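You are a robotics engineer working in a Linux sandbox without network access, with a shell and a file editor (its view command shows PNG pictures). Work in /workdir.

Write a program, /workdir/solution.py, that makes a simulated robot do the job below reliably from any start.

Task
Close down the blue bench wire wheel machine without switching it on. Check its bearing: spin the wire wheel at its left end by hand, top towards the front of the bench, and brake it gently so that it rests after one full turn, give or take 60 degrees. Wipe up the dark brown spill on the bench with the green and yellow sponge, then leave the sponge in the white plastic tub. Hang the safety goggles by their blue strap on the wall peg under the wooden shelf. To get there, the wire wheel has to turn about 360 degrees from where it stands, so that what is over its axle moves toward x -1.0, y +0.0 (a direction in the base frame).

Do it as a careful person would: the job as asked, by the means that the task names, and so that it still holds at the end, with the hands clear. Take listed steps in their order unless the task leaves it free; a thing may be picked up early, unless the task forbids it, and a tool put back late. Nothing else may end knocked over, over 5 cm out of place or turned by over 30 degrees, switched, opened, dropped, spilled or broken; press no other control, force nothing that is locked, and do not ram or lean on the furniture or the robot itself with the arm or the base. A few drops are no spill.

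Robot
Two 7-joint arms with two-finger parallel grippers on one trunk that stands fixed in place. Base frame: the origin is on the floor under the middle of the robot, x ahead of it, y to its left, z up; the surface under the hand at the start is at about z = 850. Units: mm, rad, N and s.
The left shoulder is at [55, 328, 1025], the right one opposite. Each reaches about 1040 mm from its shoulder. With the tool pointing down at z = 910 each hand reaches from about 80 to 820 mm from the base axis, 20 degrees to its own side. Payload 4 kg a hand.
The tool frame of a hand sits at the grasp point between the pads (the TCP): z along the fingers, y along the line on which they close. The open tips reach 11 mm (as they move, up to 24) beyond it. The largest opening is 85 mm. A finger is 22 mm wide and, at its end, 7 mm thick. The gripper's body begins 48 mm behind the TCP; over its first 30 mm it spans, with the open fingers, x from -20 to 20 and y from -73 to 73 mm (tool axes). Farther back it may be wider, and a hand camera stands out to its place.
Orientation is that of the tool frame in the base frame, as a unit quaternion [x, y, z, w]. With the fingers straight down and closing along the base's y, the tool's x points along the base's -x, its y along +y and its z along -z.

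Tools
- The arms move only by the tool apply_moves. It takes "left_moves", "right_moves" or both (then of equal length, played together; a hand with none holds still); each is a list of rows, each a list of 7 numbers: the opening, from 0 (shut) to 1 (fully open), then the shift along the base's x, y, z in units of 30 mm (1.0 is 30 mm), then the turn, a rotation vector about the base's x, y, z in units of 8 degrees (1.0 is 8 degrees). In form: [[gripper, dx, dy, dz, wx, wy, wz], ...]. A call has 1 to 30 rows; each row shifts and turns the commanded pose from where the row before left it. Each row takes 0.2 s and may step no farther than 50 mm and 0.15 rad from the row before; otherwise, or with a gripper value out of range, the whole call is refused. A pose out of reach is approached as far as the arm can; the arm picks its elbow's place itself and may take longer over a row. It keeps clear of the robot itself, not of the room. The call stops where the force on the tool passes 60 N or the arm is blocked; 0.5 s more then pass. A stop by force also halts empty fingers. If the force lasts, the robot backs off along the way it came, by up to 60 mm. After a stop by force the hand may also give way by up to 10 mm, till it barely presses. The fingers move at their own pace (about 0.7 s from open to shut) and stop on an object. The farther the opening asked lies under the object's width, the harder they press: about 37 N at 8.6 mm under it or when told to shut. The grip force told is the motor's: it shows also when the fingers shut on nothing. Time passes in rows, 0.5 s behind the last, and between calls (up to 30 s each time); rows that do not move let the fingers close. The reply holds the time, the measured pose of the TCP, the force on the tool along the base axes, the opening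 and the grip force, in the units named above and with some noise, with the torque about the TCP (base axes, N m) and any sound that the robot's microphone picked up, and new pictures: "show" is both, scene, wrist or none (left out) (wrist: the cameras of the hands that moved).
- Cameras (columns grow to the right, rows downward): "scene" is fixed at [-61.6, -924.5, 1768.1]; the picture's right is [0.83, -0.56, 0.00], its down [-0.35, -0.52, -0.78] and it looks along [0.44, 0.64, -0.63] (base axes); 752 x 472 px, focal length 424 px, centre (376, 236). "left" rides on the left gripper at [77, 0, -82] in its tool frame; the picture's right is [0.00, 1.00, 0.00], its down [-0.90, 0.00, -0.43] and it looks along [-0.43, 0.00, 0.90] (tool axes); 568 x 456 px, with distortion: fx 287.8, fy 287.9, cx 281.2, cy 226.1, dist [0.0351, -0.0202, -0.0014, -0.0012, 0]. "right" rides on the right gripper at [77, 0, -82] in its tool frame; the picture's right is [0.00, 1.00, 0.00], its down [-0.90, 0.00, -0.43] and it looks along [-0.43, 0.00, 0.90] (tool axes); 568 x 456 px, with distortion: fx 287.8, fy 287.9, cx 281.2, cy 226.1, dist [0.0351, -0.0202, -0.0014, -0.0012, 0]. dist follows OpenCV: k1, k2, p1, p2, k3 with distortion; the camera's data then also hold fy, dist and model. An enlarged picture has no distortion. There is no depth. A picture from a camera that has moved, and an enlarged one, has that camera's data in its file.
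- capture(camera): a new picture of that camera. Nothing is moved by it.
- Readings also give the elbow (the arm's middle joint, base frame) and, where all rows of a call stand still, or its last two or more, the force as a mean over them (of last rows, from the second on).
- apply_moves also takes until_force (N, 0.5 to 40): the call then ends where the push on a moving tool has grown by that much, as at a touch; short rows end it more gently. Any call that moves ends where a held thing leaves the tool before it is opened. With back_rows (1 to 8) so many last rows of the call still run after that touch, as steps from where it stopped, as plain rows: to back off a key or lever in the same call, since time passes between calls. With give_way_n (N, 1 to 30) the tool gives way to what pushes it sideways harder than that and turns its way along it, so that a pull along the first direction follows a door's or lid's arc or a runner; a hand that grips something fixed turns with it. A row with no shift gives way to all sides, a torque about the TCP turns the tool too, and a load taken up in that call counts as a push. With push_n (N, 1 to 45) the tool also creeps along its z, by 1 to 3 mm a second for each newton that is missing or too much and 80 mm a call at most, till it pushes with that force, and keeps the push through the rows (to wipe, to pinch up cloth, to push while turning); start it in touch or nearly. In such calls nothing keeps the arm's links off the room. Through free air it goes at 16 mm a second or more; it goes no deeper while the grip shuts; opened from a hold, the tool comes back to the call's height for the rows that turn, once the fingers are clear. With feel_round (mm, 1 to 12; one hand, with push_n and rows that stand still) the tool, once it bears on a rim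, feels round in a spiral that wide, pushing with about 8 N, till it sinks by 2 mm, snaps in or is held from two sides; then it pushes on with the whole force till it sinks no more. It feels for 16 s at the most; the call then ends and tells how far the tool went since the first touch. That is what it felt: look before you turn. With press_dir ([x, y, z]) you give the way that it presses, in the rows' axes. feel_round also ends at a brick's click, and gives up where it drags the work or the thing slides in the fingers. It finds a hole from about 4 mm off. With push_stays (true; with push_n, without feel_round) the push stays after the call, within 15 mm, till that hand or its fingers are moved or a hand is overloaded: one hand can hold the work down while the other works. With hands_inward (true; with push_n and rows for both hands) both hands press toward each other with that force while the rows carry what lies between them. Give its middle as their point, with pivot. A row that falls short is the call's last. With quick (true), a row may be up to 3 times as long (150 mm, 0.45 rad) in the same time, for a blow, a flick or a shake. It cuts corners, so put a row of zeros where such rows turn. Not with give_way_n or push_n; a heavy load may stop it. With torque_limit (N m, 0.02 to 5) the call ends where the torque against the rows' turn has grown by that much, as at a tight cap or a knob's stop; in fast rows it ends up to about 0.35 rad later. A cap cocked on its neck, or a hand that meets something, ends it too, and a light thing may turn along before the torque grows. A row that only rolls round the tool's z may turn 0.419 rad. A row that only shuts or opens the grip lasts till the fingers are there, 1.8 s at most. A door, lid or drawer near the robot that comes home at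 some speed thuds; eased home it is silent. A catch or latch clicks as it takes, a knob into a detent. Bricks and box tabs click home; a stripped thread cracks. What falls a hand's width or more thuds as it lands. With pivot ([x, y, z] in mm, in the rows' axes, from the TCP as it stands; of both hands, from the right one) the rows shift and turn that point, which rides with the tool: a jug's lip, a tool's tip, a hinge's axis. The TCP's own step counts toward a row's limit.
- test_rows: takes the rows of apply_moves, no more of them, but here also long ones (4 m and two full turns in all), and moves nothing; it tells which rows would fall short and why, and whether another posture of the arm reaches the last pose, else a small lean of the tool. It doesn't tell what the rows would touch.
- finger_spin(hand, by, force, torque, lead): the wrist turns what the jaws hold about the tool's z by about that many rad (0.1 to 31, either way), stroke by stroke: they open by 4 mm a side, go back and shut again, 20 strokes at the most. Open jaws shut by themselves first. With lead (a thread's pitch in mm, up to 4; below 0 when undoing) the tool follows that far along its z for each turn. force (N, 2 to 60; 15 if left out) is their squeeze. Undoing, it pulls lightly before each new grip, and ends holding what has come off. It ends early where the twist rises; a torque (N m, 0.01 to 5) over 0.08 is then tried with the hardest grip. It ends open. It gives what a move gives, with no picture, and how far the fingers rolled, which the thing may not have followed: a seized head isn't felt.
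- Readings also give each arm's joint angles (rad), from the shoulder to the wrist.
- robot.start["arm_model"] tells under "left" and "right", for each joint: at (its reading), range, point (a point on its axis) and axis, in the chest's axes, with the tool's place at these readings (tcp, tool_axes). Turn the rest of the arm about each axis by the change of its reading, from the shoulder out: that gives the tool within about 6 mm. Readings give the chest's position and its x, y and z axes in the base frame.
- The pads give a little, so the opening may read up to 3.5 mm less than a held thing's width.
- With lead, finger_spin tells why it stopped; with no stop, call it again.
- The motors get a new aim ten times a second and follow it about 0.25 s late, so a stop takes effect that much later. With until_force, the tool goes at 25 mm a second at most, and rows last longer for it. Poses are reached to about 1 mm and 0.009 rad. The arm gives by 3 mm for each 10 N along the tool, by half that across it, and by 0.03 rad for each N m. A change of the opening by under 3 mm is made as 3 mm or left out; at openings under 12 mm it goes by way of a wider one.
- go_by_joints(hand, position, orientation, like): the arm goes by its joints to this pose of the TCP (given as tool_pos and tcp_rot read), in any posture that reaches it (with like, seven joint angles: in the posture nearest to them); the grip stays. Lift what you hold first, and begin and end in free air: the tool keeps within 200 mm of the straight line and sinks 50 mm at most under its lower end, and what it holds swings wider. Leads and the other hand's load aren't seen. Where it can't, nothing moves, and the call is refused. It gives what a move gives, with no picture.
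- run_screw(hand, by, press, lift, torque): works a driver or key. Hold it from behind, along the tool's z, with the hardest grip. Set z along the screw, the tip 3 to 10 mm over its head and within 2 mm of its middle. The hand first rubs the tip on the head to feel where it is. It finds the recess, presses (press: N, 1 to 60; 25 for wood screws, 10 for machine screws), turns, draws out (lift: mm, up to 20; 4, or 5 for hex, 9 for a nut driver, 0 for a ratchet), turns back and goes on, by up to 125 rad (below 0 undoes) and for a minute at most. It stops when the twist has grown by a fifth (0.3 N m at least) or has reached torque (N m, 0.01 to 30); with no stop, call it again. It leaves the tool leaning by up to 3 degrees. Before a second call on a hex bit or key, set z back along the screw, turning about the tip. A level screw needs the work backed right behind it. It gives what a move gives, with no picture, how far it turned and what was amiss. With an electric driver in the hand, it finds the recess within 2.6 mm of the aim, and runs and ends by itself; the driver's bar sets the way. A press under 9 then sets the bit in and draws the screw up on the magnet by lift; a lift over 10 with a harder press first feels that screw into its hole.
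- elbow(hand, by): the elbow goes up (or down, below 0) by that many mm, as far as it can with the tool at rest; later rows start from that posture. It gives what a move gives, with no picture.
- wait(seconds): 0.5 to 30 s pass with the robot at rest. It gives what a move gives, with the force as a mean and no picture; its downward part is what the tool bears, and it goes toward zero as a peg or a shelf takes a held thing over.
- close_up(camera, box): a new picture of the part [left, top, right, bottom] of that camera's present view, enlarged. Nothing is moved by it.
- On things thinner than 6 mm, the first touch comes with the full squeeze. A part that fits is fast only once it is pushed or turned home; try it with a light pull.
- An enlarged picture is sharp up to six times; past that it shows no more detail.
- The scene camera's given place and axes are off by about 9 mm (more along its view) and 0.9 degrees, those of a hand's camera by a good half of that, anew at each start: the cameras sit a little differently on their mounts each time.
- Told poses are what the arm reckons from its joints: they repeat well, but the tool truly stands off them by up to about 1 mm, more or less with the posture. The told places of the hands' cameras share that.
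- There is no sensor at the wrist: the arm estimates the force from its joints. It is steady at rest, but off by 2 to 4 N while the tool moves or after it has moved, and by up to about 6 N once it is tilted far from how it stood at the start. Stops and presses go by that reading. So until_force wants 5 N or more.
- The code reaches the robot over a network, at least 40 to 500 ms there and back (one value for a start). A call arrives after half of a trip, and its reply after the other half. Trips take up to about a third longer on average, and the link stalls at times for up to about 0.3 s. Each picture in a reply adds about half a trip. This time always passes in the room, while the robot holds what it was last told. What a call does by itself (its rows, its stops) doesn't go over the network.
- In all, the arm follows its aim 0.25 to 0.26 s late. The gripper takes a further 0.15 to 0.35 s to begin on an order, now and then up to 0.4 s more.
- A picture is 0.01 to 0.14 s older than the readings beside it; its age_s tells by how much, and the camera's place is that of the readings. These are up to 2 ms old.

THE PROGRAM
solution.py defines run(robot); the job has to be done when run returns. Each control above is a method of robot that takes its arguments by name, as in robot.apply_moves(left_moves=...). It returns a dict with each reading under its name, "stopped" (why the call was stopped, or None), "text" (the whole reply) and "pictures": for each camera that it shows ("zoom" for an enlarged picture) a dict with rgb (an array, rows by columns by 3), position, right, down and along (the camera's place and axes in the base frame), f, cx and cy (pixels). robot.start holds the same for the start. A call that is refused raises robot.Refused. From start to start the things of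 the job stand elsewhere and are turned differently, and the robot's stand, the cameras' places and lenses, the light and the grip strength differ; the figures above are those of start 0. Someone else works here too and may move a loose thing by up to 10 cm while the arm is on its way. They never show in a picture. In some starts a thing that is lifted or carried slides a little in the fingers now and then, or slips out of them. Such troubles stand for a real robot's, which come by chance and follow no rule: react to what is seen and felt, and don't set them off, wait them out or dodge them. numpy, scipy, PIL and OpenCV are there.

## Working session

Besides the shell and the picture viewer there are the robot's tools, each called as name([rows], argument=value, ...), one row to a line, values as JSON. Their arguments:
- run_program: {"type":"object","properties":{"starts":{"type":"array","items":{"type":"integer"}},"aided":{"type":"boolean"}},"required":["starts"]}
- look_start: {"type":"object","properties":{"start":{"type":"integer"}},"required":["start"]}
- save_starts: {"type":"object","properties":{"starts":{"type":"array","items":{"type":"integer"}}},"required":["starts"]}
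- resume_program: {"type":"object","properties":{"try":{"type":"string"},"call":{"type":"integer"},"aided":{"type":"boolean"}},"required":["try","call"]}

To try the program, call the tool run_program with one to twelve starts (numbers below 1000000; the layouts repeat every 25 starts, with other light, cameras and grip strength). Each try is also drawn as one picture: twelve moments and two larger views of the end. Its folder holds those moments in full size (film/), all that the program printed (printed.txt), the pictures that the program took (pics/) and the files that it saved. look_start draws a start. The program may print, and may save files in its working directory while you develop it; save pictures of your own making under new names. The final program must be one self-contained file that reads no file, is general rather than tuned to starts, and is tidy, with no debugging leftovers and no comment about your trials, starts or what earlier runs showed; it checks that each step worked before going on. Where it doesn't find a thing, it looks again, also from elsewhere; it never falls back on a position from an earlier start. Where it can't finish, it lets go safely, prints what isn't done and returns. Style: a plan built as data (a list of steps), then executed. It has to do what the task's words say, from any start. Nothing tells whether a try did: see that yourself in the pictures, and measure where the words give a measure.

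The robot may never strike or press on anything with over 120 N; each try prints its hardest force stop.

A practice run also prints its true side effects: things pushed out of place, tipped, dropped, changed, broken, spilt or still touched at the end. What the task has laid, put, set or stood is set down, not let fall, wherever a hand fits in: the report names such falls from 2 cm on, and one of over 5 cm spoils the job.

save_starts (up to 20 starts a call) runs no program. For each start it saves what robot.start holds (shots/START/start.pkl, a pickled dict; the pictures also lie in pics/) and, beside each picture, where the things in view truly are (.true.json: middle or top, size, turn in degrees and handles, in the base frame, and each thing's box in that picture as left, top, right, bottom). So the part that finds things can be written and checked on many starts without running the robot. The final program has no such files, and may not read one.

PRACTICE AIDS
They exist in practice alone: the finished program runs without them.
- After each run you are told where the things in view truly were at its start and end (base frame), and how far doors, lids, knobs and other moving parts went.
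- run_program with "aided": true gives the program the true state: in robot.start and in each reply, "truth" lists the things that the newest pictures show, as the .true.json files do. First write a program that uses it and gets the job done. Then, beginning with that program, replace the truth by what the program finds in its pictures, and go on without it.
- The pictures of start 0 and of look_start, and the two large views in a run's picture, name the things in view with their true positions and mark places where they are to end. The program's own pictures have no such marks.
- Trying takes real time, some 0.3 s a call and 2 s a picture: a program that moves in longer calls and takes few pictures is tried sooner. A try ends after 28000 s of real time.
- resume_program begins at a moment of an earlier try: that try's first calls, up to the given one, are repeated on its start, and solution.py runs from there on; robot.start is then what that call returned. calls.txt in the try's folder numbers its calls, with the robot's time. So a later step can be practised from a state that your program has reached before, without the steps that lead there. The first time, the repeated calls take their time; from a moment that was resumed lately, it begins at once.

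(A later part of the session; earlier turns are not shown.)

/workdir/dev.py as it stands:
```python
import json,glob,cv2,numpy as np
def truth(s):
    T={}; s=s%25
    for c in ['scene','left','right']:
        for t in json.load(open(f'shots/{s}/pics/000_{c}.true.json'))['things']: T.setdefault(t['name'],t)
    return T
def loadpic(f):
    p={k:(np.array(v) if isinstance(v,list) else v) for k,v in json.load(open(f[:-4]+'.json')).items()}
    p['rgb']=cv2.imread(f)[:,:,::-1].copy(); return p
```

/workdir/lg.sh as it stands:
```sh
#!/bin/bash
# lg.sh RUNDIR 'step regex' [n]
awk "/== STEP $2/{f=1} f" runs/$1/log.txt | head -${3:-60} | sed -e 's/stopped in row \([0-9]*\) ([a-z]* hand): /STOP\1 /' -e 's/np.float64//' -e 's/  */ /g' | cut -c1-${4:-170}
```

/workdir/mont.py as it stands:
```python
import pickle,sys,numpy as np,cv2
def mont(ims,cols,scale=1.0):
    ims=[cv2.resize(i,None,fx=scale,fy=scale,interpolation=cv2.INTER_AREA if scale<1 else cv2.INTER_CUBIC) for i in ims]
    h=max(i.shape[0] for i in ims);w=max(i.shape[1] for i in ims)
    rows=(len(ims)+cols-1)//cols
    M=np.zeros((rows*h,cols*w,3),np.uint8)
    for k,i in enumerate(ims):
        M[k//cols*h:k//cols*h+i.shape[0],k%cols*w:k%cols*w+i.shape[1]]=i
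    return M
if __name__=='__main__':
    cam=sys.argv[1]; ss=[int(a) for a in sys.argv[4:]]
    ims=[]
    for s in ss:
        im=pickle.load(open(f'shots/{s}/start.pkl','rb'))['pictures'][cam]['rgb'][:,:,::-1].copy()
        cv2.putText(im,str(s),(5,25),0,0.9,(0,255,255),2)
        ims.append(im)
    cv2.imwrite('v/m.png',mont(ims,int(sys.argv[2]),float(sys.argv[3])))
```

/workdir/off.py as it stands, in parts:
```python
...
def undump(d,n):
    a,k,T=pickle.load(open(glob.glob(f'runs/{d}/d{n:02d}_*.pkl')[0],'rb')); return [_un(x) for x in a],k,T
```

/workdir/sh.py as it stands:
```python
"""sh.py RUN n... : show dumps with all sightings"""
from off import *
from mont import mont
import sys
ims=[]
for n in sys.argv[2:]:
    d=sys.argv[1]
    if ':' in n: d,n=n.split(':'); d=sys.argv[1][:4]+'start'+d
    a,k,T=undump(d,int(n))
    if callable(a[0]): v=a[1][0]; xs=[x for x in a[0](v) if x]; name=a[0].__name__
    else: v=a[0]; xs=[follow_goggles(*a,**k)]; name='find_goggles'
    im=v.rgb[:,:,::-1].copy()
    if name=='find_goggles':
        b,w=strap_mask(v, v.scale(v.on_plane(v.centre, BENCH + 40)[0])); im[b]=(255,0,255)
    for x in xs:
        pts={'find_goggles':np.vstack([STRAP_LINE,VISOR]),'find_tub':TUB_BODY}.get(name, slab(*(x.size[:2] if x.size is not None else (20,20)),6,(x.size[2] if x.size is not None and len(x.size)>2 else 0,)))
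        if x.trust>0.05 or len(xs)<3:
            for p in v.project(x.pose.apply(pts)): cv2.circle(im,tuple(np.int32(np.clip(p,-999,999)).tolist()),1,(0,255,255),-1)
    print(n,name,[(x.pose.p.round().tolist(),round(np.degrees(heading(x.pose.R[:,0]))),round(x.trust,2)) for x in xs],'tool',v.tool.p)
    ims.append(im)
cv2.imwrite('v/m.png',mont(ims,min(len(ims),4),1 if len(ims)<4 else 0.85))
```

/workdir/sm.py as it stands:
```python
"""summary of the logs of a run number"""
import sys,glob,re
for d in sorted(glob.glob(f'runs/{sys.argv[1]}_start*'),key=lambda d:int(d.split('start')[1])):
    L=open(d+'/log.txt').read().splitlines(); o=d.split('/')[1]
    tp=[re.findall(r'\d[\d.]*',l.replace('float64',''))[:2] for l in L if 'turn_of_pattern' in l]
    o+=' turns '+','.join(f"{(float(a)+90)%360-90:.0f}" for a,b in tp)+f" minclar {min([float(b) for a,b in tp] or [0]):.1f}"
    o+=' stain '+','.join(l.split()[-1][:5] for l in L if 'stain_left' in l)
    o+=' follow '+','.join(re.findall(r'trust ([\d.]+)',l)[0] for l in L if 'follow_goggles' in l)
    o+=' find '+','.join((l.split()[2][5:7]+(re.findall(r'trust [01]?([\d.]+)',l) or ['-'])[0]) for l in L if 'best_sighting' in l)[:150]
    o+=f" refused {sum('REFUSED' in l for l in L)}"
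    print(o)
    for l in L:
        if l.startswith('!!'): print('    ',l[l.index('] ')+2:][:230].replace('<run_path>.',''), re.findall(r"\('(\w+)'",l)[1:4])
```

run_program(starts=[400,401,402,403,404,406,407,408,409,410,412,416])

```text
start 400: the program ran to its end; ended at 339 s after 163 calls; force stops 0; side effects: none; picture: runs/018_start400/film.png
truly, at the start (base frame, mm): wire wheel middle [700.0, -348.0, 980.0], turned to 0.0 degrees (shut 0.0, open 360.0); sponge middle [279.0, -116.0, 866.0]; plastic tub middle [355.0, 245.0, 873.0], turned -82.0 degrees; safety goggles middle [334.0, -629.0, 887.0], turned 11.0 degrees; steel bar middle [490.0, -220.0, 856.0], turned -90.0 degrees; sanding block middle [530.0, 471.0, 865.0], turned -10.0 degrees; steel bar middle [540.0, -220.0, 856.0], turned -87.0 degrees; hammer middle [530.0, 251.0, 866.0], turned -86.0 degrees; wire wheel switch middle [617.0, -438.0, 885.0], turned to -0.0 degrees (shut 0.0, open 35.0); cross screwdriver middle [630.0, 311.0, 865.0], turned -82.0 degrees; flat screwdriver middle [690.0, 311.0, 865.0], turned -93.0 degrees; tape measure middle [530.0, -29.0, 883.0], turned -70.0 degrees; washer middle [672.0, -181.0, 865.0], turned 128.0 degrees; nut middle [665.0, -151.0, 868.0], turned -121.0 degrees; nut middle [700.0, -195.0, 868.0], turned 139.0 degrees; bolt middle [698.0, -157.0, 873.0], turned 90.0 degrees
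truly, at the end (base frame, mm): wire wheel middle [700.0, -348.0, 980.0], turned to 347.1 degrees (shut 0.0, open 360.0); sponge middle [355.0, 245.0, 870.0]; plastic tub middle [355.0, 245.0, 873.0], turned -82.0 degrees; safety goggles middle [823.0, -301.0, 1225.0], turned -83.0 degrees
truly, parts that move: wire wheel turns from 0 (shut) to 360 (open) degrees: 0 at the start, -0.9 to 348.4 on the way, 347.1 at the end; wire wheel switch turns from 0 (shut) to 35 (open) degrees: -0 at the start, -0 to -0 on the way, -0 at the end
All is done.

start 401: the program ran to its end; ended at 309 s after 177 calls; force stops 0; side effects: none; picture: runs/018_start401/film.png
truly, at the start (base frame, mm): wire wheel middle [700.0, -98.0, 980.0], turned to 0.0 degrees (shut 0.0, open 360.0); sponge middle [277.0, 80.0, 866.0]; plastic tub middle [360.0, 334.0, 873.0], turned -92.0 degrees; safety goggles middle [528.0, -339.0, 887.0], turned 58.0 degrees; wall peg top [860.0, -50.0, 1304.0], turned -90.0 degrees; tape measure middle [495.0, 250.0, 883.0], turned -70.0 degrees; hammer middle [495.0, 530.0, 866.0], turned -86.0 degrees; pliers middle [607.0, 348.0, 858.0], turned -85.0 degrees; wire wheel switch middle [617.0, -188.0, 885.0], turned to -0.0 degrees (shut 0.0, open 35.0); wing nut middle [649.0, 152.0, 874.0], turned -157.0 degrees; steel bar middle [490.0, 30.0, 856.0], turned -90.0 degrees; cross screwdriver middle [595.0, 590.0, 865.0], turned -82.0 degrees; washer middle [637.0, 98.0, 865.0], turned 128.0 degrees; steel bar middle [540.0, 30.0, 856.0], turned -87.0 degrees; nut middle [681.0, 152.0, 868.0], turned -84.0 degrees; bolt middle [663.0, 122.0, 873.0], turned 90.0 degrees
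truly, at the end (base frame, mm): wire wheel middle [700.0, -98.0, 980.0], turned to 359.7 degrees (shut 0.0, open 360.0); sponge middle [359.0, 333.0, 870.0]; plastic tub middle [360.0, 334.0, 873.0], turned -92.0 degrees; safety goggles middle [824.0, -52.0, 1226.0], turned -83.0 degrees; wall peg top [860.0, -50.0, 1304.0], turned -90.0 degrees; hammer middle [495.0, 530.0, 866.0], turned -86.0 degrees
truly, parts that move: wire wheel turns from 0 (shut) to 360 (open) degrees: 0 at the start, -0.7 to 359.7 on the way, 359.7 at the end; wire wheel switch turns from 0 (shut) to 35 (open) degrees: -0 at the start, -0 to -0 on the way, -0 at the end
All is done.

start 402: the program ran to its end; ended at 353 s after 161 calls; force stops 0; side effects: none; picture: runs/018_start402/film.png
truly, at the start (base frame, mm): wire wheel middle [800.0, -48.0, 980.0], turned to 0.0 degrees (shut 0.0, open 360.0); sponge middle [367.0, 151.0, 866.0]; plastic tub middle [404.0, 359.0, 873.0], turned 157.0 degrees; safety goggles middle [562.0, -274.0, 887.0], turned 56.0 degrees; tape measure middle [630.0, 263.0, 883.0], turned -70.0 degrees; hammer middle [630.0, 543.0, 866.0], turned -86.0 degrees; steel bar middle [590.0, 80.0, 856.0], turned -90.0 degrees
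truly, at the end (base frame, mm): wire wheel middle [800.0, -48.0, 980.0], turned to 355.0 degrees (shut 0.0, open 360.0); sponge middle [405.0, 358.0, 870.0]; plastic tub middle [404.0, 359.0, 873.0], turned 157.0 degrees; safety goggles middle [923.0, -2.0, 1225.0], turned -74.0 degrees
truly, parts that move: wire wheel turns from 0 (shut) to 360 (open) degrees: 0 at the start, -1.2 to 355 on the way, 355 at the end; wire wheel switch turns from 0 (shut) to 35 (open) degrees: -0 at the start, -0 to -0 on the way, -0 at the end
All is done.

start 403: the program ran to its end; ended at 363 s after 184 calls; force stops 0; side effects: none; picture: runs/018_start403/film.png
truly, at the start (base frame, mm): wire wheel middle [700.0, -148.0, 980.0], turned to 0.0 degrees (shut 0.0, open 360.0); sponge middle [388.0, -2.0, 866.0]; plastic tub middle [266.0, 411.0, 873.0], turned -99.0 degrees; safety goggles middle [587.0, -465.0, 887.0], turned -154.0 degrees; wall peg top [860.0, -100.0, 1304.0], turned -90.0 degrees; tape measure middle [530.0, 254.0, 883.0], turned -70.0 degrees; hammer middle [530.0, 534.0, 866.0], turned -86.0 degrees; wire wheel switch middle [617.0, -238.0, 885.0], turned to -0.0 degrees (shut 0.0, open 35.0); pliers middle [642.0, 352.0, 858.0], turned -85.0 degrees; steel bar middle [490.0, -20.0, 856.0], turned -90.0 degrees; nut middle [665.0, 132.0, 868.0], turned -121.0 degrees; wing nut middle [684.0, 156.0, 874.0], turned -157.0 degrees; steel bar middle [540.0, -20.0, 856.0], turned -87.0 degrees
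truly, at the end (base frame, mm): wire wheel middle [700.0, -148.0, 980.0], turned to 360.9 degrees (shut 0.0, open 360.0); sponge middle [268.0, 411.0, 870.0]; plastic tub middle [266.0, 411.0, 873.0], turned -99.0 degrees; safety goggles middle [824.0, -103.0, 1226.0], turned -80.0 degrees; wall peg top [860.0, -100.0, 1304.0], turned -90.0 degrees; hammer middle [530.0, 534.0, 866.0], turned -86.0 degrees
truly, parts that move: wire wheel turns from 0 (shut) to 360 (open) degrees: 0 at the start, -1.5 to 362.1 on the way, 360.9 at the end; wire wheel switch turns from 0 (shut) to 35 (open) degrees: -0 at the start, -0 to -0 on the way, -0 at the end
All is done.

start 404: the program ran to its end; ended at 293 s after 160 calls; force stops 0; side effects: none; picture: runs/018_start404/film.png
truly, at the start (base frame, mm): wire wheel middle [800.0, -48.0, 980.0], turned to 0.0 degrees (shut 0.0, open 360.0); sponge middle [441.0, 105.0, 866.0]; plastic tub middle [411.0, 311.0, 873.0], turned 165.0 degrees; safety goggles middle [510.0, -318.0, 887.0], turned -119.0 degrees; tape measure middle [585.0, 300.0, 883.0], turned -70.0 degrees; hammer middle [585.0, 580.0, 866.0], turned -86.0 degrees; pliers middle [697.0, 398.0, 858.0], turned -85.0 degrees; steel bar middle [590.0, 80.0, 856.0], turned -90.0 degrees
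truly, at the end (base frame, mm): wire wheel middle [800.0, -48.0, 980.0], turned to 360.6 degrees (shut 0.0, open 360.0); sponge middle [408.0, 311.0, 870.0]; plastic tub middle [410.0, 310.0, 873.0], turned 165.0 degrees; safety goggles middle [925.0, -6.0, 1226.0], turned -47.0 degrees
truly, parts that move: wire wheel turns from 0 (shut) to 360 (open) degrees: 0 at the start, -1.1 to 360.6 on the way, 360.6 at the end; wire wheel switch turns from 0 (shut) to 35 (open) degrees: -0 at the start, -0 to -0 on the way, -0 at the end
All is done.

start 406: the program ran to its end; ended at 430 s after 218 calls; force stops 0; side effects: sponge tipped; picture: runs/018_start406/film.png
truly, at the start (base frame, mm): wire wheel middle [650.0, -148.0, 980.0], turned to 0.0 degrees (shut 0.0, open 360.0); sponge middle [192.0, 19.0, 866.0]; plastic tub middle [242.0, 405.0, 873.0], turned 145.0 degrees; safety goggles middle [305.0, -331.0, 887.0], turned 30.0 degrees; hammer middle [494.0, 480.0, 866.0], turned -86.0 degrees; tape measure middle [495.0, 200.0, 883.0], turned -70.0 degrees; wire wheel switch middle [567.0, -238.0, 885.0], turned to -0.0 degrees (shut 0.0, open 35.0); pliers middle [606.0, 298.0, 858.0], turned -85.0 degrees; cross screwdriver middle [594.0, 540.0, 865.0], turned -82.0 degrees; steel bar middle [440.0, -20.0, 856.0], turned -90.0 degrees; steel bar middle [490.0, -20.0, 856.0], turned -87.0 degrees; wing nut middle [648.0, 102.0, 874.0], turned -157.0 degrees; flat screwdriver middle [654.0, 540.0, 865.0], turned -93.0 degrees; nut middle [629.0, 78.0, 868.0], turned -121.0 degrees
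truly, at the end (base frame, mm): wire wheel middle [650.0, -148.0, 980.0], turned to 359.2 degrees (shut 0.0, open 360.0); sponge middle [232.0, 388.0, 888.0]; plastic tub middle [243.0, 405.0, 873.0], turned 146.0 degrees; safety goggles middle [771.0, -102.0, 1226.0], turned -88.0 degrees; hammer middle [494.0, 480.0, 866.0], turned -86.0 degrees
truly, parts that move: wire wheel turns from 0 (shut) to 360 (open) degrees: 0 at the start, 0 to 359.8 on the way, 359.2 at the end; wire wheel switch turns from 0 (shut) to 35 (open) degrees: -0 at the start, -0 to -0 on the way, -0 at the end
Could not yet leave the sponge in the tub: the sponge is not seen in the tub.
All is done.

start 407: the program ran to its end; ended at 328 s after 183 calls; force stops 0; side effects: none; picture: runs/018_start407/film.png
truly, at the start (base frame, mm): wire wheel middle [750.0, -198.0, 980.0], turned to 0.0 degrees (shut 0.0, open 360.0); sponge middle [308.0, -14.0, 866.0]; plastic tub middle [328.0, 360.0, 873.0], turned -126.0 degrees; safety goggles middle [497.0, -407.0, 887.0], turned -60.0 degrees; hammer middle [580.0, 487.0, 866.0], turned -86.0 degrees; tape measure middle [580.0, 207.0, 883.0], turned -70.0 degrees; wire wheel switch middle [667.0, -288.0, 885.0], turned to -0.0 degrees (shut 0.0, open 35.0); pliers middle [692.0, 305.0, 858.0], turned -85.0 degrees; steel bar middle [540.0, -70.0, 856.0], turned -90.0 degrees; steel bar middle [590.0, -70.0, 856.0], turned -87.0 degrees
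truly, at the end (base frame, mm): wire wheel middle [750.0, -198.0, 980.0], turned to 361.1 degrees (shut 0.0, open 360.0); sponge middle [328.0, 360.0, 870.0]; plastic tub middle [328.0, 360.0, 873.0], turned -126.0 degrees; safety goggles middle [875.0, -151.0, 1226.0], turned -83.0 degrees
truly, parts that move: wire wheel turns from 0 (shut) to 360 (open) degrees: 0 at the start, -1.3 to 361.1 on the way, 361.1 at the end; wire wheel switch turns from 0 (shut) to 35 (open) degrees: -0 at the start, -0 to -0 on the way, -0 at the end
All is done.

start 408: the program ran to its end; ended at 342 s after 177 calls; force stops 0; side effects: none; picture: runs/018_start408/film.png
truly, at the start (base frame, mm): wire wheel middle [650.0, -148.0, 980.0], turned to 0.0 degrees (shut 0.0, open 360.0); sponge middle [200.0, 66.0, 866.0]; plastic tub middle [245.0, 378.0, 873.0], turned 141.0 degrees; safety goggles middle [328.0, -412.0, 887.0], turned -106.0 degrees; tape measure middle [480.0, 246.0, 883.0], turned -70.0 degrees; hammer middle [480.0, 526.0, 866.0], turned -86.0 degrees; wire wheel switch middle [567.0, -238.0, 885.0], turned to -0.0 degrees (shut 0.0, open 35.0); pliers middle [592.0, 344.0, 858.0], turned -85.0 degrees; wing nut middle [634.0, 148.0, 874.0], turned -157.0 degrees; nut middle [615.0, 124.0, 868.0], turned -121.0 degrees; steel bar middle [440.0, -20.0, 856.0], turned -90.0 degrees; cross screwdriver middle [580.0, 586.0, 865.0], turned -82.0 degrees; steel bar middle [490.0, -20.0, 856.0], turned -87.0 degrees; nut middle [666.0, 148.0, 868.0], turned -84.0 degrees; washer middle [622.0, 94.0, 865.0], turned 128.0 degrees; bolt middle [648.0, 118.0, 873.0], turned 90.0 degrees
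truly, at the end (base frame, mm): wire wheel middle [650.0, -148.0, 980.0], turned to 348.9 degrees (shut 0.0, open 360.0); sponge middle [245.0, 380.0, 870.0]; plastic tub middle [247.0, 380.0, 873.0], turned 141.0 degrees; safety goggles middle [773.0, -103.0, 1226.0], turned -85.0 degrees; hammer middle [480.0, 526.0, 866.0], turned -86.0 degrees
truly, parts that move: wire wheel turns from 0 (shut) to 360 (open) degrees: 0 at the start, -0.4 to 349.3 on the way, 348.9 at the end; wire wheel switch turns from 0 (shut) to 35 (open) degrees: -0 at the start, -0 to -0 on the way, -0 at the end
All is done.

start 409: the program ran to its end; ended at 366 s after 176 calls; force stops 0; side effects: none; picture: runs/018_start409/film.png
truly, at the start (base frame, mm): wire wheel middle [750.0, -98.0, 980.0], turned to 0.0 degrees (shut 0.0, open 360.0); sponge middle [379.0, 112.0, 866.0]; plastic tub middle [363.0, 288.0, 873.0], turned -152.0 degrees; safety goggles middle [460.0, -305.0, 887.0], turned -97.0 degrees; hammer middle [580.0, 493.0, 866.0], turned -86.0 degrees; tape measure middle [580.0, 213.0, 883.0], turned -70.0 degrees; wire wheel switch middle [667.0, -188.0, 885.0], turned to -0.0 degrees (shut 0.0, open 35.0); pliers middle [692.0, 311.0, 858.0], turned -85.0 degrees; steel bar middle [540.0, 30.0, 856.0], turned -90.0 degrees
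truly, at the end (base frame, mm): wire wheel middle [750.0, -98.0, 980.0], turned to 360.0 degrees (shut 0.0, open 360.0); sponge middle [363.0, 287.0, 870.0]; plastic tub middle [363.0, 288.0, 873.0], turned -152.0 degrees; safety goggles middle [877.0, -52.0, 1226.0], turned -86.0 degrees
truly, parts that move: wire wheel turns from 0 (shut) to 360 (open) degrees: 0 at the start, -1.6 to 360 on the way, 360 at the end; wire wheel switch turns from 0 (shut) to 35 (open) degrees: -0 at the start, -0 to -0 on the way, -0 at the end
All is done.

start 410: the program ran to its end; ended at 525 s after 295 calls; force stops 0; side effects: white tub was pushed out of place; white tub was dropped, not set down; picture: runs/018_start410/film.png
truly, at the start (base frame, mm): wire wheel middle [750.0, -298.0, 980.0], turned to 0.0 degrees (shut 0.0, open 360.0); sponge middle [342.0, -71.0, 866.0]; plastic tub middle [415.0, 305.0, 873.0], turned -65.0 degrees; safety goggles middle [368.0, -545.0, 887.0], turned 160.0 degrees; steel bar middle [540.0, -170.0, 856.0], turned -90.0 degrees; hammer middle [580.0, 289.0, 866.0], turned -86.0 degrees; sanding block middle [580.0, 509.0, 865.0], turned -10.0 degrees; wire wheel switch middle [667.0, -388.0, 885.0], turned to -0.0 degrees (shut 0.0, open 35.0); steel bar middle [590.0, -170.0, 856.0], turned -87.0 degrees; cross screwdriver middle [680.0, 349.0, 865.0], turned -82.0 degrees
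truly, at the end (base frame, mm): wire wheel middle [750.0, -298.0, 980.0], turned to 356.6 degrees (shut 0.0, open 360.0); sponge middle [368.0, 209.0, 872.0]; plastic tub middle [383.0, 187.0, 873.0], turned -70.0 degrees; safety goggles middle [877.0, -251.0, 1226.0], turned -82.0 degrees
truly, parts that move: wire wheel turns from 0 (shut) to 360 (open) degrees: 0 at the start, -1.1 to 357.1 on the way, 356.6 at the end; wire wheel switch turns from 0 (shut) to 35 (open) degrees: -0 at the start, -0 to -0 on the way, -0 at the end; steel drill case latch turns from 0 (shut) to 172 (open) degrees: 172 at the start, 172 to 172 on the way, 172 at the end
Could not yet leave the sponge in the tub: the sponge is not seen in the tub.
Could not yet leave the sponge in the tub: the sponge is not seen in the tub.
Could not yet leave the sponge in the tub: the tub is nowhere to be seen.
All is done.

start 412: the program ran to its end; ended at 307 s after 159 calls; force stops 0; side effects: none; picture: runs/018_start412/film.png
truly, at the start (base frame, mm): wire wheel middle [850.0, -98.0, 980.0], turned to 0.0 degrees (shut 0.0, open 360.0); sponge middle [518.0, 160.0, 866.0]; plastic tub middle [435.0, 367.0, 873.0], turned -52.0 degrees; safety goggles middle [480.0, -388.0, 887.0], turned 173.0 degrees; tape measure middle [628.0, 250.0, 883.0], turned -70.0 degrees; hammer middle [628.0, 530.0, 866.0], turned -86.0 degrees
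truly, at the end (base frame, mm): wire wheel middle [850.0, -98.0, 980.0], turned to 360.3 degrees (shut 0.0, open 360.0); sponge middle [436.0, 365.0, 870.0]; plastic tub middle [435.0, 367.0, 873.0], turned -52.0 degrees; safety goggles middle [973.0, -52.0, 1225.0], turned -70.0 degrees
truly, parts that move: wire wheel turns from 0 (shut) to 360 (open) degrees: 0 at the start, -2 to 360.3 on the way, 360.3 at the end; wire wheel switch turns from 0 (shut) to 35 (open) degrees: -0 at the start, -0 to -0 on the way, -0 at the end
All is done.

start 416: the program ran to its end; ended at 344 s after 166 calls; force stops 0; side effects: none; picture: runs/018_start416/film.png
truly, at the start (base frame, mm): wire wheel middle [700.0, -348.0, 980.0], turned to 0.0 degrees (shut 0.0, open 360.0); sponge middle [250.0, -264.0, 866.0]; plastic tub middle [325.0, 31.0, 873.0], turned 101.0 degrees; safety goggles middle [388.0, -646.0, 887.0], turned -47.0 degrees; wall peg top [860.0, -300.0, 1304.0], turned -90.0 degrees; steel bar middle [490.0, -220.0, 856.0], turned -90.0 degrees; hammer middle [474.0, 280.0, 866.0], turned -86.0 degrees; sanding block middle [474.0, 500.0, 865.0], turned -10.0 degrees; cross screwdriver middle [574.0, 340.0, 865.0], turned -82.0 degrees; steel bar middle [540.0, -220.0, 856.0], turned -87.0 degrees; wire wheel switch middle [617.0, -438.0, 885.0], turned to -0.0 degrees (shut 0.0, open 35.0); flat screwdriver middle [634.0, 340.0, 865.0], turned -93.0 degrees; washer middle [616.0, -152.0, 865.0], turned 128.0 degrees; pliers middle [586.0, 98.0, 858.0], turned -85.0 degrees; nut middle [644.0, -166.0, 868.0], turned 139.0 degrees; wire brush middle [704.0, 350.0, 870.0], turned -88.0 degrees
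truly, at the end (base frame, mm): wire wheel middle [700.0, -348.0, 980.0], turned to 361.1 degrees (shut 0.0, open 360.0); sponge middle [325.0, 30.0, 870.0]; plastic tub middle [325.0, 31.0, 873.0], turned 101.0 degrees; safety goggles middle [825.0, -301.0, 1226.0], turned -82.0 degrees; wall peg top [860.0, -300.0, 1304.0], turned -90.0 degrees; sanding block middle [474.0, 500.0, 865.0], turned -10.0 degrees
truly, parts that move: wire wheel turns from 0 (shut) to 360 (open) degrees: 0 at the start, -1.3 to 361.1 on the way, 361.1 at the end; wire wheel switch turns from 0 (shut) to 35 (open) degrees: -0 at the start, -0 to -0 on the way, -0 at the end
All is done.
```

```bash
cd /workdir && python sm.py 018 | cut -c1-230; ./lg.sh 018_start406 leave 42 150; ./lg.sh 018_start410 leave 50 150
```

```text
018_start400 turns 61,51,57,56,52,36,32,0 minclar 5.0 stain 0.0 follow 0.63,0.63,0.63,1.00 find ma.98,sp.97,sp.94,tu.93,go.00,sp.96,tu.49,sp.92,tu.95,go.80 refused 1
018_start401 turns 47,42,45,44,43,44,46,32,15,0 minclar 4.6 stain 0.0 follow 0.55,0.57,0.57,0.99 find ma.77,sp.98,sp.94,tu.94,go.93,sp.94,tu.49,sp.92,tu.92,go.59 refused 1
018_start402 turns 54,47,61,53,55,52,32,0 minclar 4.4 stain 0.0 follow 0.64,0.60,0.63,0.98 find ma.92,sp.97,sp.96,tu.92,go.98,sp.94,tu.49,sp.93,tu.94,go.78 refused 1
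018_start403 turns 41,38,39,35,40,36,34,36,32,29,0 minclar 6.0 stain 0.0 follow 0.63,0.63,0.63,1.00 find ma.74,sp.00,sp.95,tu.88,go.72,sp.94,tu.49,sp.91,tu.93,go.77 refused 1
018_start404 turns 60,52,61,44,54,63,26,0 minclar 4.6 stain 0.0 follow 0.61,0.58,0.55,1.00 find ma.93,sp.99,sp.94,tu.93,go.00,sp.94,tu.47,sp.91,tu.77,go.91 refused 0
018_start406 turns 42,42,44,38,43,42,42,33,32,0 minclar 5.6 stain 0.0 follow 0.63,0.63,0.62,0.99 find ma.58,sp.97,sp.93,tu.91,go.00,sp.95,tu.46,sp-,tu.56,sp-,sp-,sp-,sp-,sp-,sp-,sp-,sp-,sp.49,sp-,sp-,sp.44,sp.49,sp-,sp-,sp-,go.84 
     Trouble: the sponge is not seen in the tub ['stow_sponge']
018_start407 turns 42,44,40,41,44,45,46,32,26,0 minclar 5.9 stain 0.0 follow 0.59,0.59,0.59,0.94 find ma.88,sp.97,sp.94,tu.94,go.95,sp.95,tu.48,sp.92,tu.95,go.50,go.65,go.72 refused 1
018_start408 turns 42,42,37,42,41,39,32,40,33,0 minclar 4.7 stain 0.0 follow 0.66,0.61,0.66,1.00 find ma.80,sp.98,sp.94,tu.79,go.00,sp.94,tu.45,sp.93,tu.80,go.97 refused 0
018_start409 turns 45,42,43,44,37,46,48,32,22,0 minclar 7.6 stain 0.0 follow 0.59,0.59,0.60,1.00 find ma.82,sp.98,sp.95,tu.93,go.00,sp.95,tu.46,sp.93,tu.93,go.80 refused 1
018_start410 turns 62,66,58,58,32,48,32,0 minclar 4.3 stain 0.0 follow 0.62,0.63,0.63,0.96 find ma.92,sp.97,sp.95,tu.93,go.00,sp.93,tu.47,sp-,tu.50,sp-,sp-,sp-,sp-,sp-,sp-,sp-,sp.85,sp.77,tu.48,sp-,tu-,tu-,tu-,tu-,tu-,tu-,tu-,tu-,
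     Trouble: the sponge is not seen in the tub ['stow_sponge']
     Trouble: the sponge is not seen in the tub ['stow_sponge']
     Trouble: the tub is nowhere to be seen ['stow_sponge', 'where', 'search']
018_start412 turns 65,59,66,49,32,68,22,0 minclar 4.2 stain 0.0 follow 0.63,0.62,0.62,1.00 find ma.96,sp.98,sp.94,tu.92,go.00,sp.92,tu.46,sp.93,tu-,go.76 refused 1
018_start416 turns 62,58,62,69,57,32,20,0 minclar 4.8 stain 0.0 follow 0.58,0.57,0.57,0.94 find ma.91,sp.97,sp.90,tu.87,go.99,sp.95,tu.48,sp.89,tu.93,go.66,go.71 refused 1
== STEP leave the sponge in the tub
 121 t238 go l [ 280.6 184.2 1062.4] F [ 1.8 -1.9 -0.6] w 38.1 g 7.6 q [ 0.5 -0. -0.1 1.8 0. 1.4 0.8] 
 122 t242 go l [ 241.5 404.4 1060.3] F [ 0.6 -1.3 -0.6] w 38.1 g 7.2 q [-0.4 -0.2 0. 2. 0. 1.4 1. ] 
 123 t243 ap l [242. 404.2 964.4] F [ 1.8 -1.3 0.6] w 38.1 g 8.3 q [-0.4 -0.1 0. 2.2 0. 1.1 1. ] 
 124 capture {'camera': 'left'}
# dump 2
# best_sighting find_tub [242.5 404.6 850. ] yaw 145 trust 0.46 None
 125 t245 ap l [242.3 404.9 964.7] F [ 1.3 0.2 -0.3] w 38.1 g 7.0 q [-0.4 -0.1 0. 2.2 -0. 1.1 1. ] 
 126 t249 ap l [243.3 405.5 888.9] F [-0.4 0.1 4.1] w 38.3 g 8.7 q [-0.4 0.1 0. 2.4 -0. 0.8 1. ] {'until_force': 8.0} STOP18 the force on the tool cha
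 127 t250 ap l [242.8 405.1 892.4] F [-0.4 0.4 1.8] w 38.3 g 8.2 q [-0.4 0.1 0. 2.4 -0. 0.8 1. ] 
 128 t252 ap l [242.8 404.9 891.3] F [-0.3 -1.3 0.8] w 68.3 g 0.1 q [-0.4 0.1 0. 2.4 -0. 0.8 1. ] 
 129 t253 ap l [242.6 404.7 905.1] F [-0.3 0.3 -1.1] w 68.3 g 0.1 q [-0.4 0. 0. 2.4 -0. 0.8 1. ] 
 130 t254 ap l [242.6 404.8 904.8] F [-0.3 0.2 -1.1] w 80.5 g 0.1 q [-0.4 0. 0. 2.4 -0. 0.8 1. ] 
 131 t256 ap l [241.9 404.5 964.4] F [-0.3 -0.1 -1.1] w 80.5 g 0.0 q [-0.4 -0.1 0. 2.2 0. 1.1 1. ] 
 132 t257 ap l [ 242. 404.7 1050. ] F [ 0.5 0.4 -0.8] w 80.5 g 0.1 q [-0.3 -0.2 0. 2. 0. 1.4 1. ] 
 133 capture {'camera': 'left'}
# dump 3
# best_sighting find_sponge None
# dump 4
# best_sighting find_tub [241.2 406.3 850. ] yaw 146 trust 0.56 None
!! TROUBLE [('carry_out', 1394), ('stow_sponge', 1212)] <run_path>.Trouble: the sponge is not seen in the tub
 134 t260 ap l [ 241.9 405. 1230.8] F [ 0. -0.1 -0.5] w 80.5 g 0.0 q [-0.3 -0.2 0.1 1.4 0. 2. 1. ] 
 135 t263 go l [ 309.5 480.4 1230.1] F [-0.7 -0.3 -0.5] w 80.5 g 0.1 q [-0.5 -0. 0.1 1.3 0. 1.9 0. ] 
 136 t265 ap l [ 309.7 480.2 1230.3] F [-0.7 -0.4 -0.2] w 85.3 g 0.1 q [-0.5 -0. 0.1 1.3 0. 1.9 0. ] 
 137 t267 ap r [ 380. -334.9 1230.1] F [-1.3 -1.2 -1.3] w 85.3 g 0.0 q [-0.2 0.1 -0.2 1.2 0. 1.9 0. ] 
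 138 capture {'camera': 'right'}
# dump 5
# best_sighting find_sponge None
 139 t269 ap r [ 529.7 -199.4 1250.2] F [ 0.7 1.7 -0.4] w 85.3 g 0.0 q [ 0.1 0.1 -0.3 1.2 0.2 1.3 -0.4] 
 140 capture {'camera': 'right'}
# dump 6
# best_sighting find_sponge None
 141 t274 go r [ 369.6 -169.6 1150.2] F [-0.7 -1.4 0.3] w 85.3 g 0.0 q [ 0.4 0.1 -0.1 1.4 0. 1.6 0.7] 
 142 t276 ap r [ 370.1 -170.3 1079.1] F [-1. 1. -0.6] w 85.3 g 0.1 q [ 0.4 0.1 -0.1 1.6 0. 1.4 0.7] 
 143 capture {'camera': 'right'}
# dump 7
# best_sighting find_sponge None
 144 t277 ap r [ 370.4 -170.3 1150.9] F [ 0.3 -0.5 -0.5] w 85.3 g 0.0 q [ 0.4 0.1 -0.1 1.4 0. 1.6 0.7] 
 145 t280 ap r [ 480.3 -480.9 1200.5] F [ 0.6 1.2 -2.5] w 85.3 g 0.0 q [-0.1 0. 0.4 1.4 -0.2 1.3 0.5] 
 146 capture {'camera': 'right'}
# dump 8
# best_sighting find_sponge None
== STEP leave the sponge in the tub
 107 t195 go r [ 402.1 27.1 1061.7] F [ 0.9 -0.7 0.2] w 37.6 g 7.2 q [ 0.9 0.4 0.1 1.3 -0. 1.4 -0.5] 
 108 t200 go r [ 382.5 243.7 1059.7] F [-1.1 -2. -0.5] w 37.6 g 7.4 q [ 1. 0.7 -0.1 0.8 0. 1.4 0.9] 
 109 t201 ap r [413.8 302.7 966.1] F [-1.4 0.2 0.1] w 37.6 g 7.3 q [ 1. 1. -0. 0.6 0. 1.4 0.9] 
 110 capture {'camera': 'right'}
# dump 2
# best_sighting find_tub [414.8 305.2 850. ] yaw 115 trust 0.47 None
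 111 t203 ap r [414.9 304.9 964. ] F [-1.2 0.3 -0.6] w 37.6 g 7.7 q [ 1. 1. -0.1 0.6 0. 1.4 0.9] 
 112 t207 ap r [414.8 305.9 888.7] F [-1.3 0.2 2.4] w 38.0 g 8.2 q [ 1. 1. -0. 0.8 0. 1.2 0.9] {'until_force': 8.0} STOP19 the force on the tool chang
 113 t208 ap r [414.4 305. 891.5] F [-0.3 0.1 0.7] w 38.0 g 8.3 q [ 1. 1. -0. 0.8 0. 1.2 0.9] 
 114 t209 ap r [414.4 305. 890.2] F [-0.6 -0.1 -1.1] w 68.0 g 0.1 q [ 1.1 1. -0. 0.8 0. 1.2 0.9] 
 115 t210 ap r [414.3 304.7 903.3] F [-1.9 -1.2 -1.2] w 68.0 g 0.1 q [ 1.1 1. -0. 0.7 0. 1.2 0.9] 
 116 t211 ap r [414.3 304.8 903.3] F [-1.9 -1.2 -0.6] w 80.2 g 0.0 q [ 1. 1. -0. 0.7 0. 1.2 0.9] 
 117 t212 ap r [415.8 304.9 964.6] F [-0.5 1.8 -1.4] w 80.2 g 0.1 q [ 1. 1. -0. 0.6 0. 1.4 0.9] 
 118 t214 ap r [ 385.4 249.6 1048.6] F [-1.4 0.1 -0.7] w 80.2 g 0.1 q [ 1. 0.7 -0. 0.8 0. 1.4 0.9] 
 119 capture {'camera': 'right'}
# dump 3
# best_sighting find_sponge None
# dump 4
# best_sighting find_tub [411.9 301.8 850. ] yaw 114 trust 0.50 None
!! TROUBLE [('carry_out', 1394), ('stow_sponge', 1212)] <run_path>.Trouble: the sponge is not seen in the tub
 120 t216 ap r [ 314.3 123.1 1230.5] F [0.6 0.7 0.9] w 80.2 g 0.0 q [ 1. 0.4 -0.1 0.8 0. 1.8 0.9] 
 121 t219 go r [ 311.9 -177.8 1230.5] F [-0.1 1.2 -1.5] w 80.2 g 0.0 q [ 0.5 -0.1 -0. 1.3 0. 1.8 0.5] 
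 122 t223 go r [ 309.8 -479.9 1229.6] F [0.1 2.1 0.1] w 80.2 g 0.1 q [-0.3 -0. 0.3 1.3 0. 1.9 0. ] 
 123 t224 ap r [ 310.1 -479.7 1229.5] F [0.2 2.1 0. ] w 84.7 g 0.1 q [-0.3 -0. 0.3 1.3 0. 1.9 0. ] 
 124 t226 ap r [ 379.8 -336.5 1230.7] F [-0.7 1.4 -2.1] w 84.7 g 0.0 q [-0. 0.1 0. 1.2 0. 1.9 0. ] 
 125 capture {'camera': 'right'}
# dump 5
# best_sighting find_sponge None
 126 t229 ap r [ 530.2 -199. 1250.4] F [-1.6 0.3 0.3] w 84.7 g 0.0 q [ 0.2 0.1 -0.2 1.2 0.2 1.3 -0.4] 
 127 capture {'camera': 'right'}
# dump 6
# best_sighting find_sponge None
 128 t234 go r [ 369.8 -169.8 1150. ] F [-1.2 -0.5 0.5] w 84.7 g 0.0 q [ 0.5 0.1 -0. 1.4 0. 1.6 0.7] 
 129 t235 ap r [ 369.7 -170.5 1079.9] F [-0.7 -0.9 0.5] w 84.7 g 0.0 q [ 0.5 0.1 -0. 1.7 -0. 1.4 0.8] 
 130 capture {'camera': 'right'}
# dump 7
# best_sighting find_sponge None
 131 t236 ap r [ 369.6 -170.4 1150.6] F [-0.2 -0.1 0.5] w 84.7 g 0.0 q [ 0.5 0.1 -0. 1.4 -0. 1.6 0.8] 
 132 t239 ap r [ 480. -479.6 1199.9] F [-1.8 0.6 1.1] w 84.7 g 0.0 q [-0.1 0. 0.5 1.4 -0.2 1.3 0.5] 
 133 capture {'camera': 'right'}
# dump 8
# best_sighting find_sponge None
 134 t241 ap r [ 299.4 -559.9 1149.3] F [-1.1 1.2 0.7] w 84.7 g 0.1 q [-0.2 -0.1 0.5 1.6 0.1 1.4 0. ] 
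 135 capture {'camera': 'right'}
# dump 9
# best_sighting find_sponge None
 136 t245 ap r [ 331.4 -101.1 1150.6] F [-1. -1. -1.3] w 84.7 g 0.0 q [ 0.3 -0.1 -0.4 1.6 0.1 1.3 -0.4] 
 137 capture {'camera': 'right'}
# dump 10
```

```bash
cd /workdir && python sh.py 018_start406 2 3 410:2 410:3 | cut -c1-200; ls runs/018_start410/ | head -80 | tr '\n' ' '; grep -n "t24[0-9] \|t25[0-9] " runs/018_start410/log.txt | head -0
```

```text
2 find_tub [([243.0, 404.0, 850.0], 145, 0.45), ([243.0, 405.0, 850.0], 145, 0.46)] tool [242.  404.2 964.4]
3 find_sponge [([230.0, 394.0, 850.0], 149, 0.0), ([228.0, 385.0, 850.0], 140, 0.0), ([229.0, 381.0, 850.0], 137, 0.0), ([243.0, 380.0, 850.0], 124, 0.0)] tool [ 242.   404.7 1050. ]
2 find_tub [([415.0, 305.0, 850.0], 115, 0.47), ([415.0, 306.0, 850.0], 116, 0.44), ([415.0, 305.0, 850.0], 116, 0.45)] tool [413.8 302.7 966.1]
3 find_sponge [] tool [ 385.4  249.6 1048.6]
calls.txt d01_best.pkl d02_best.pkl d03_best.pkl d04_best.pkl d05_best.pkl d06_best.pkl d07_best.pkl d08_best.pkl d09_best.pkl d10_best.pkl d11_best.pkl d12_best.pkl d13_best.pkl d14_best.pkl d15_best.pkl d16_best.pkl d17_best.pkl d18_best.pkl d19_best.pkl d20_best.pkl d21_best.pkl d22_best.pkl d23_best.pkl d24_best.pkl d25_best.pkl d26_best.pkl d27_best.pkl d28_best.pkl d29_best.pkl d30_best.pkl d31_best.pkl d32_best.pkl d33_best.pkl d34_best.pkl d35_best.pkl d36_best.pkl d37_best.pkl d38_best.pkl d39_best.pkl d40_best.pkl d41_best.pkl d42_best.pkl d43_best.pkl d44_best.pkl d45_best.pkl d46_best.pkl d47_best.pkl d48_best.pkl d49_best.pkl d50_best.pkl d51_foll.pkl d52_foll.pkl d53_foll.pkl d54_foll.pkl film film.png log.txt pics printed.txt solution.py 
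```

View /workdir/v/m.png

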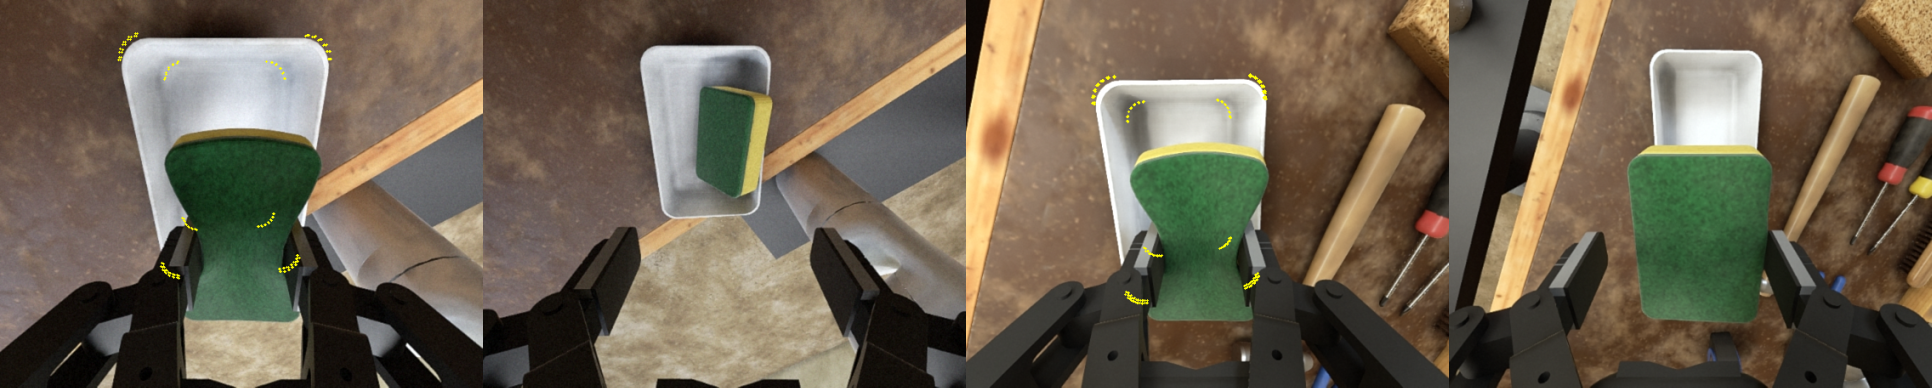

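```bash
cd /workdir && cat > t24.py <<'E'
from off import *
from mont import mont
ims=[]
for d,n in (('018_start410',2),('018_start410',3),('018_start410',5),('015_start305',3),('015_start318',3),('014_start205',3)):
    a,k,T=undump(d,n); v=a[1][0]
    im=v.rgb[:,:,::-1].copy(); im=(255*(im/255.)**0.6).astype(np.uint8)
    print(d,n,v.opening)
    ims.append(cv2.resize(im[140:420,130:440],None,fx=2,fy=2,interpolation=cv2.INTER_CUBIC))
cv2.imwrite('v/m.png',mont(ims,3,1))
E
python t24.py; grep -n "find_sponge\|find_tub\|TROUBLE\| g [0-9.]* .*until" runs/018_start410/log.txt | sed -n '12,60p' | grep -v None | cut -c1-170
```

```text
018_start410 2 37.6
018_start410 3 80.2
018_start410 5 84.7
015_start305 3 63.7
015_start318 3 63.6
014_start205 3 84.0
131: 100 t171 ap r [ 380.7 -291.4  886.2] F [-0.9  0.3  3.7] w 38.0 g 8.4 q [ 0.2  0.3  0.1  2.1 -0.1  0.7 -1.6] {'until_force': 8.0} stopped in row 11 (right hand): the 
148: 112 t207 ap r [414.8 305.9 888.7] F [-1.3  0.2  2.4] w 38.0 g 8.2 q [ 1.   1.  -0.   0.8  0.   1.2  0.9] {'until_force': 8.0} stopped in row 19 (right hand): the for
160:!! TROUBLE [('carry_out', 1394), ('stow_sponge', 1212)] <run_path>.Trouble: the sponge is not seen in the tub
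198:# best_sighting find_sponge [ 502.6 -157.   850. ] yaw 120 trust 0.85 (90, 60, 32)
206:# best_sighting find_sponge [ 503.5 -156.9  850. ] yaw 121 trust 0.77 (90, 60, 32)
209: 150 t271 ap l [ 503.7 -157.2  880.8] F [-0.4  0.8  0.3] w 78.3 g 0.0 q [ 0.8  1.  -0.   0.8  0.   1.4  0.2] {'until_force': 8.0} 
220: 159 t286 ap l [414.9 299.1 882.9] F [-0.6  0.5  1.7] w 38.0 g 9.4 q [ 0.1  0.3 -0.   2.  -0.   0.8  1.1] {'until_force': 8.0} stopped in row 19 (left hand): the forc
232:!! TROUBLE [('carry_out', 1394), ('stow_sponge', 1212)] <run_path>.Trouble: the sponge is not seen in the tub
306:!! TROUBLE [('carry_out', 1394), ('stow_sponge', 1192), ('where', 888), ('search', 906)] <run_path>.Trouble: the tub is nowhere to be seen
```

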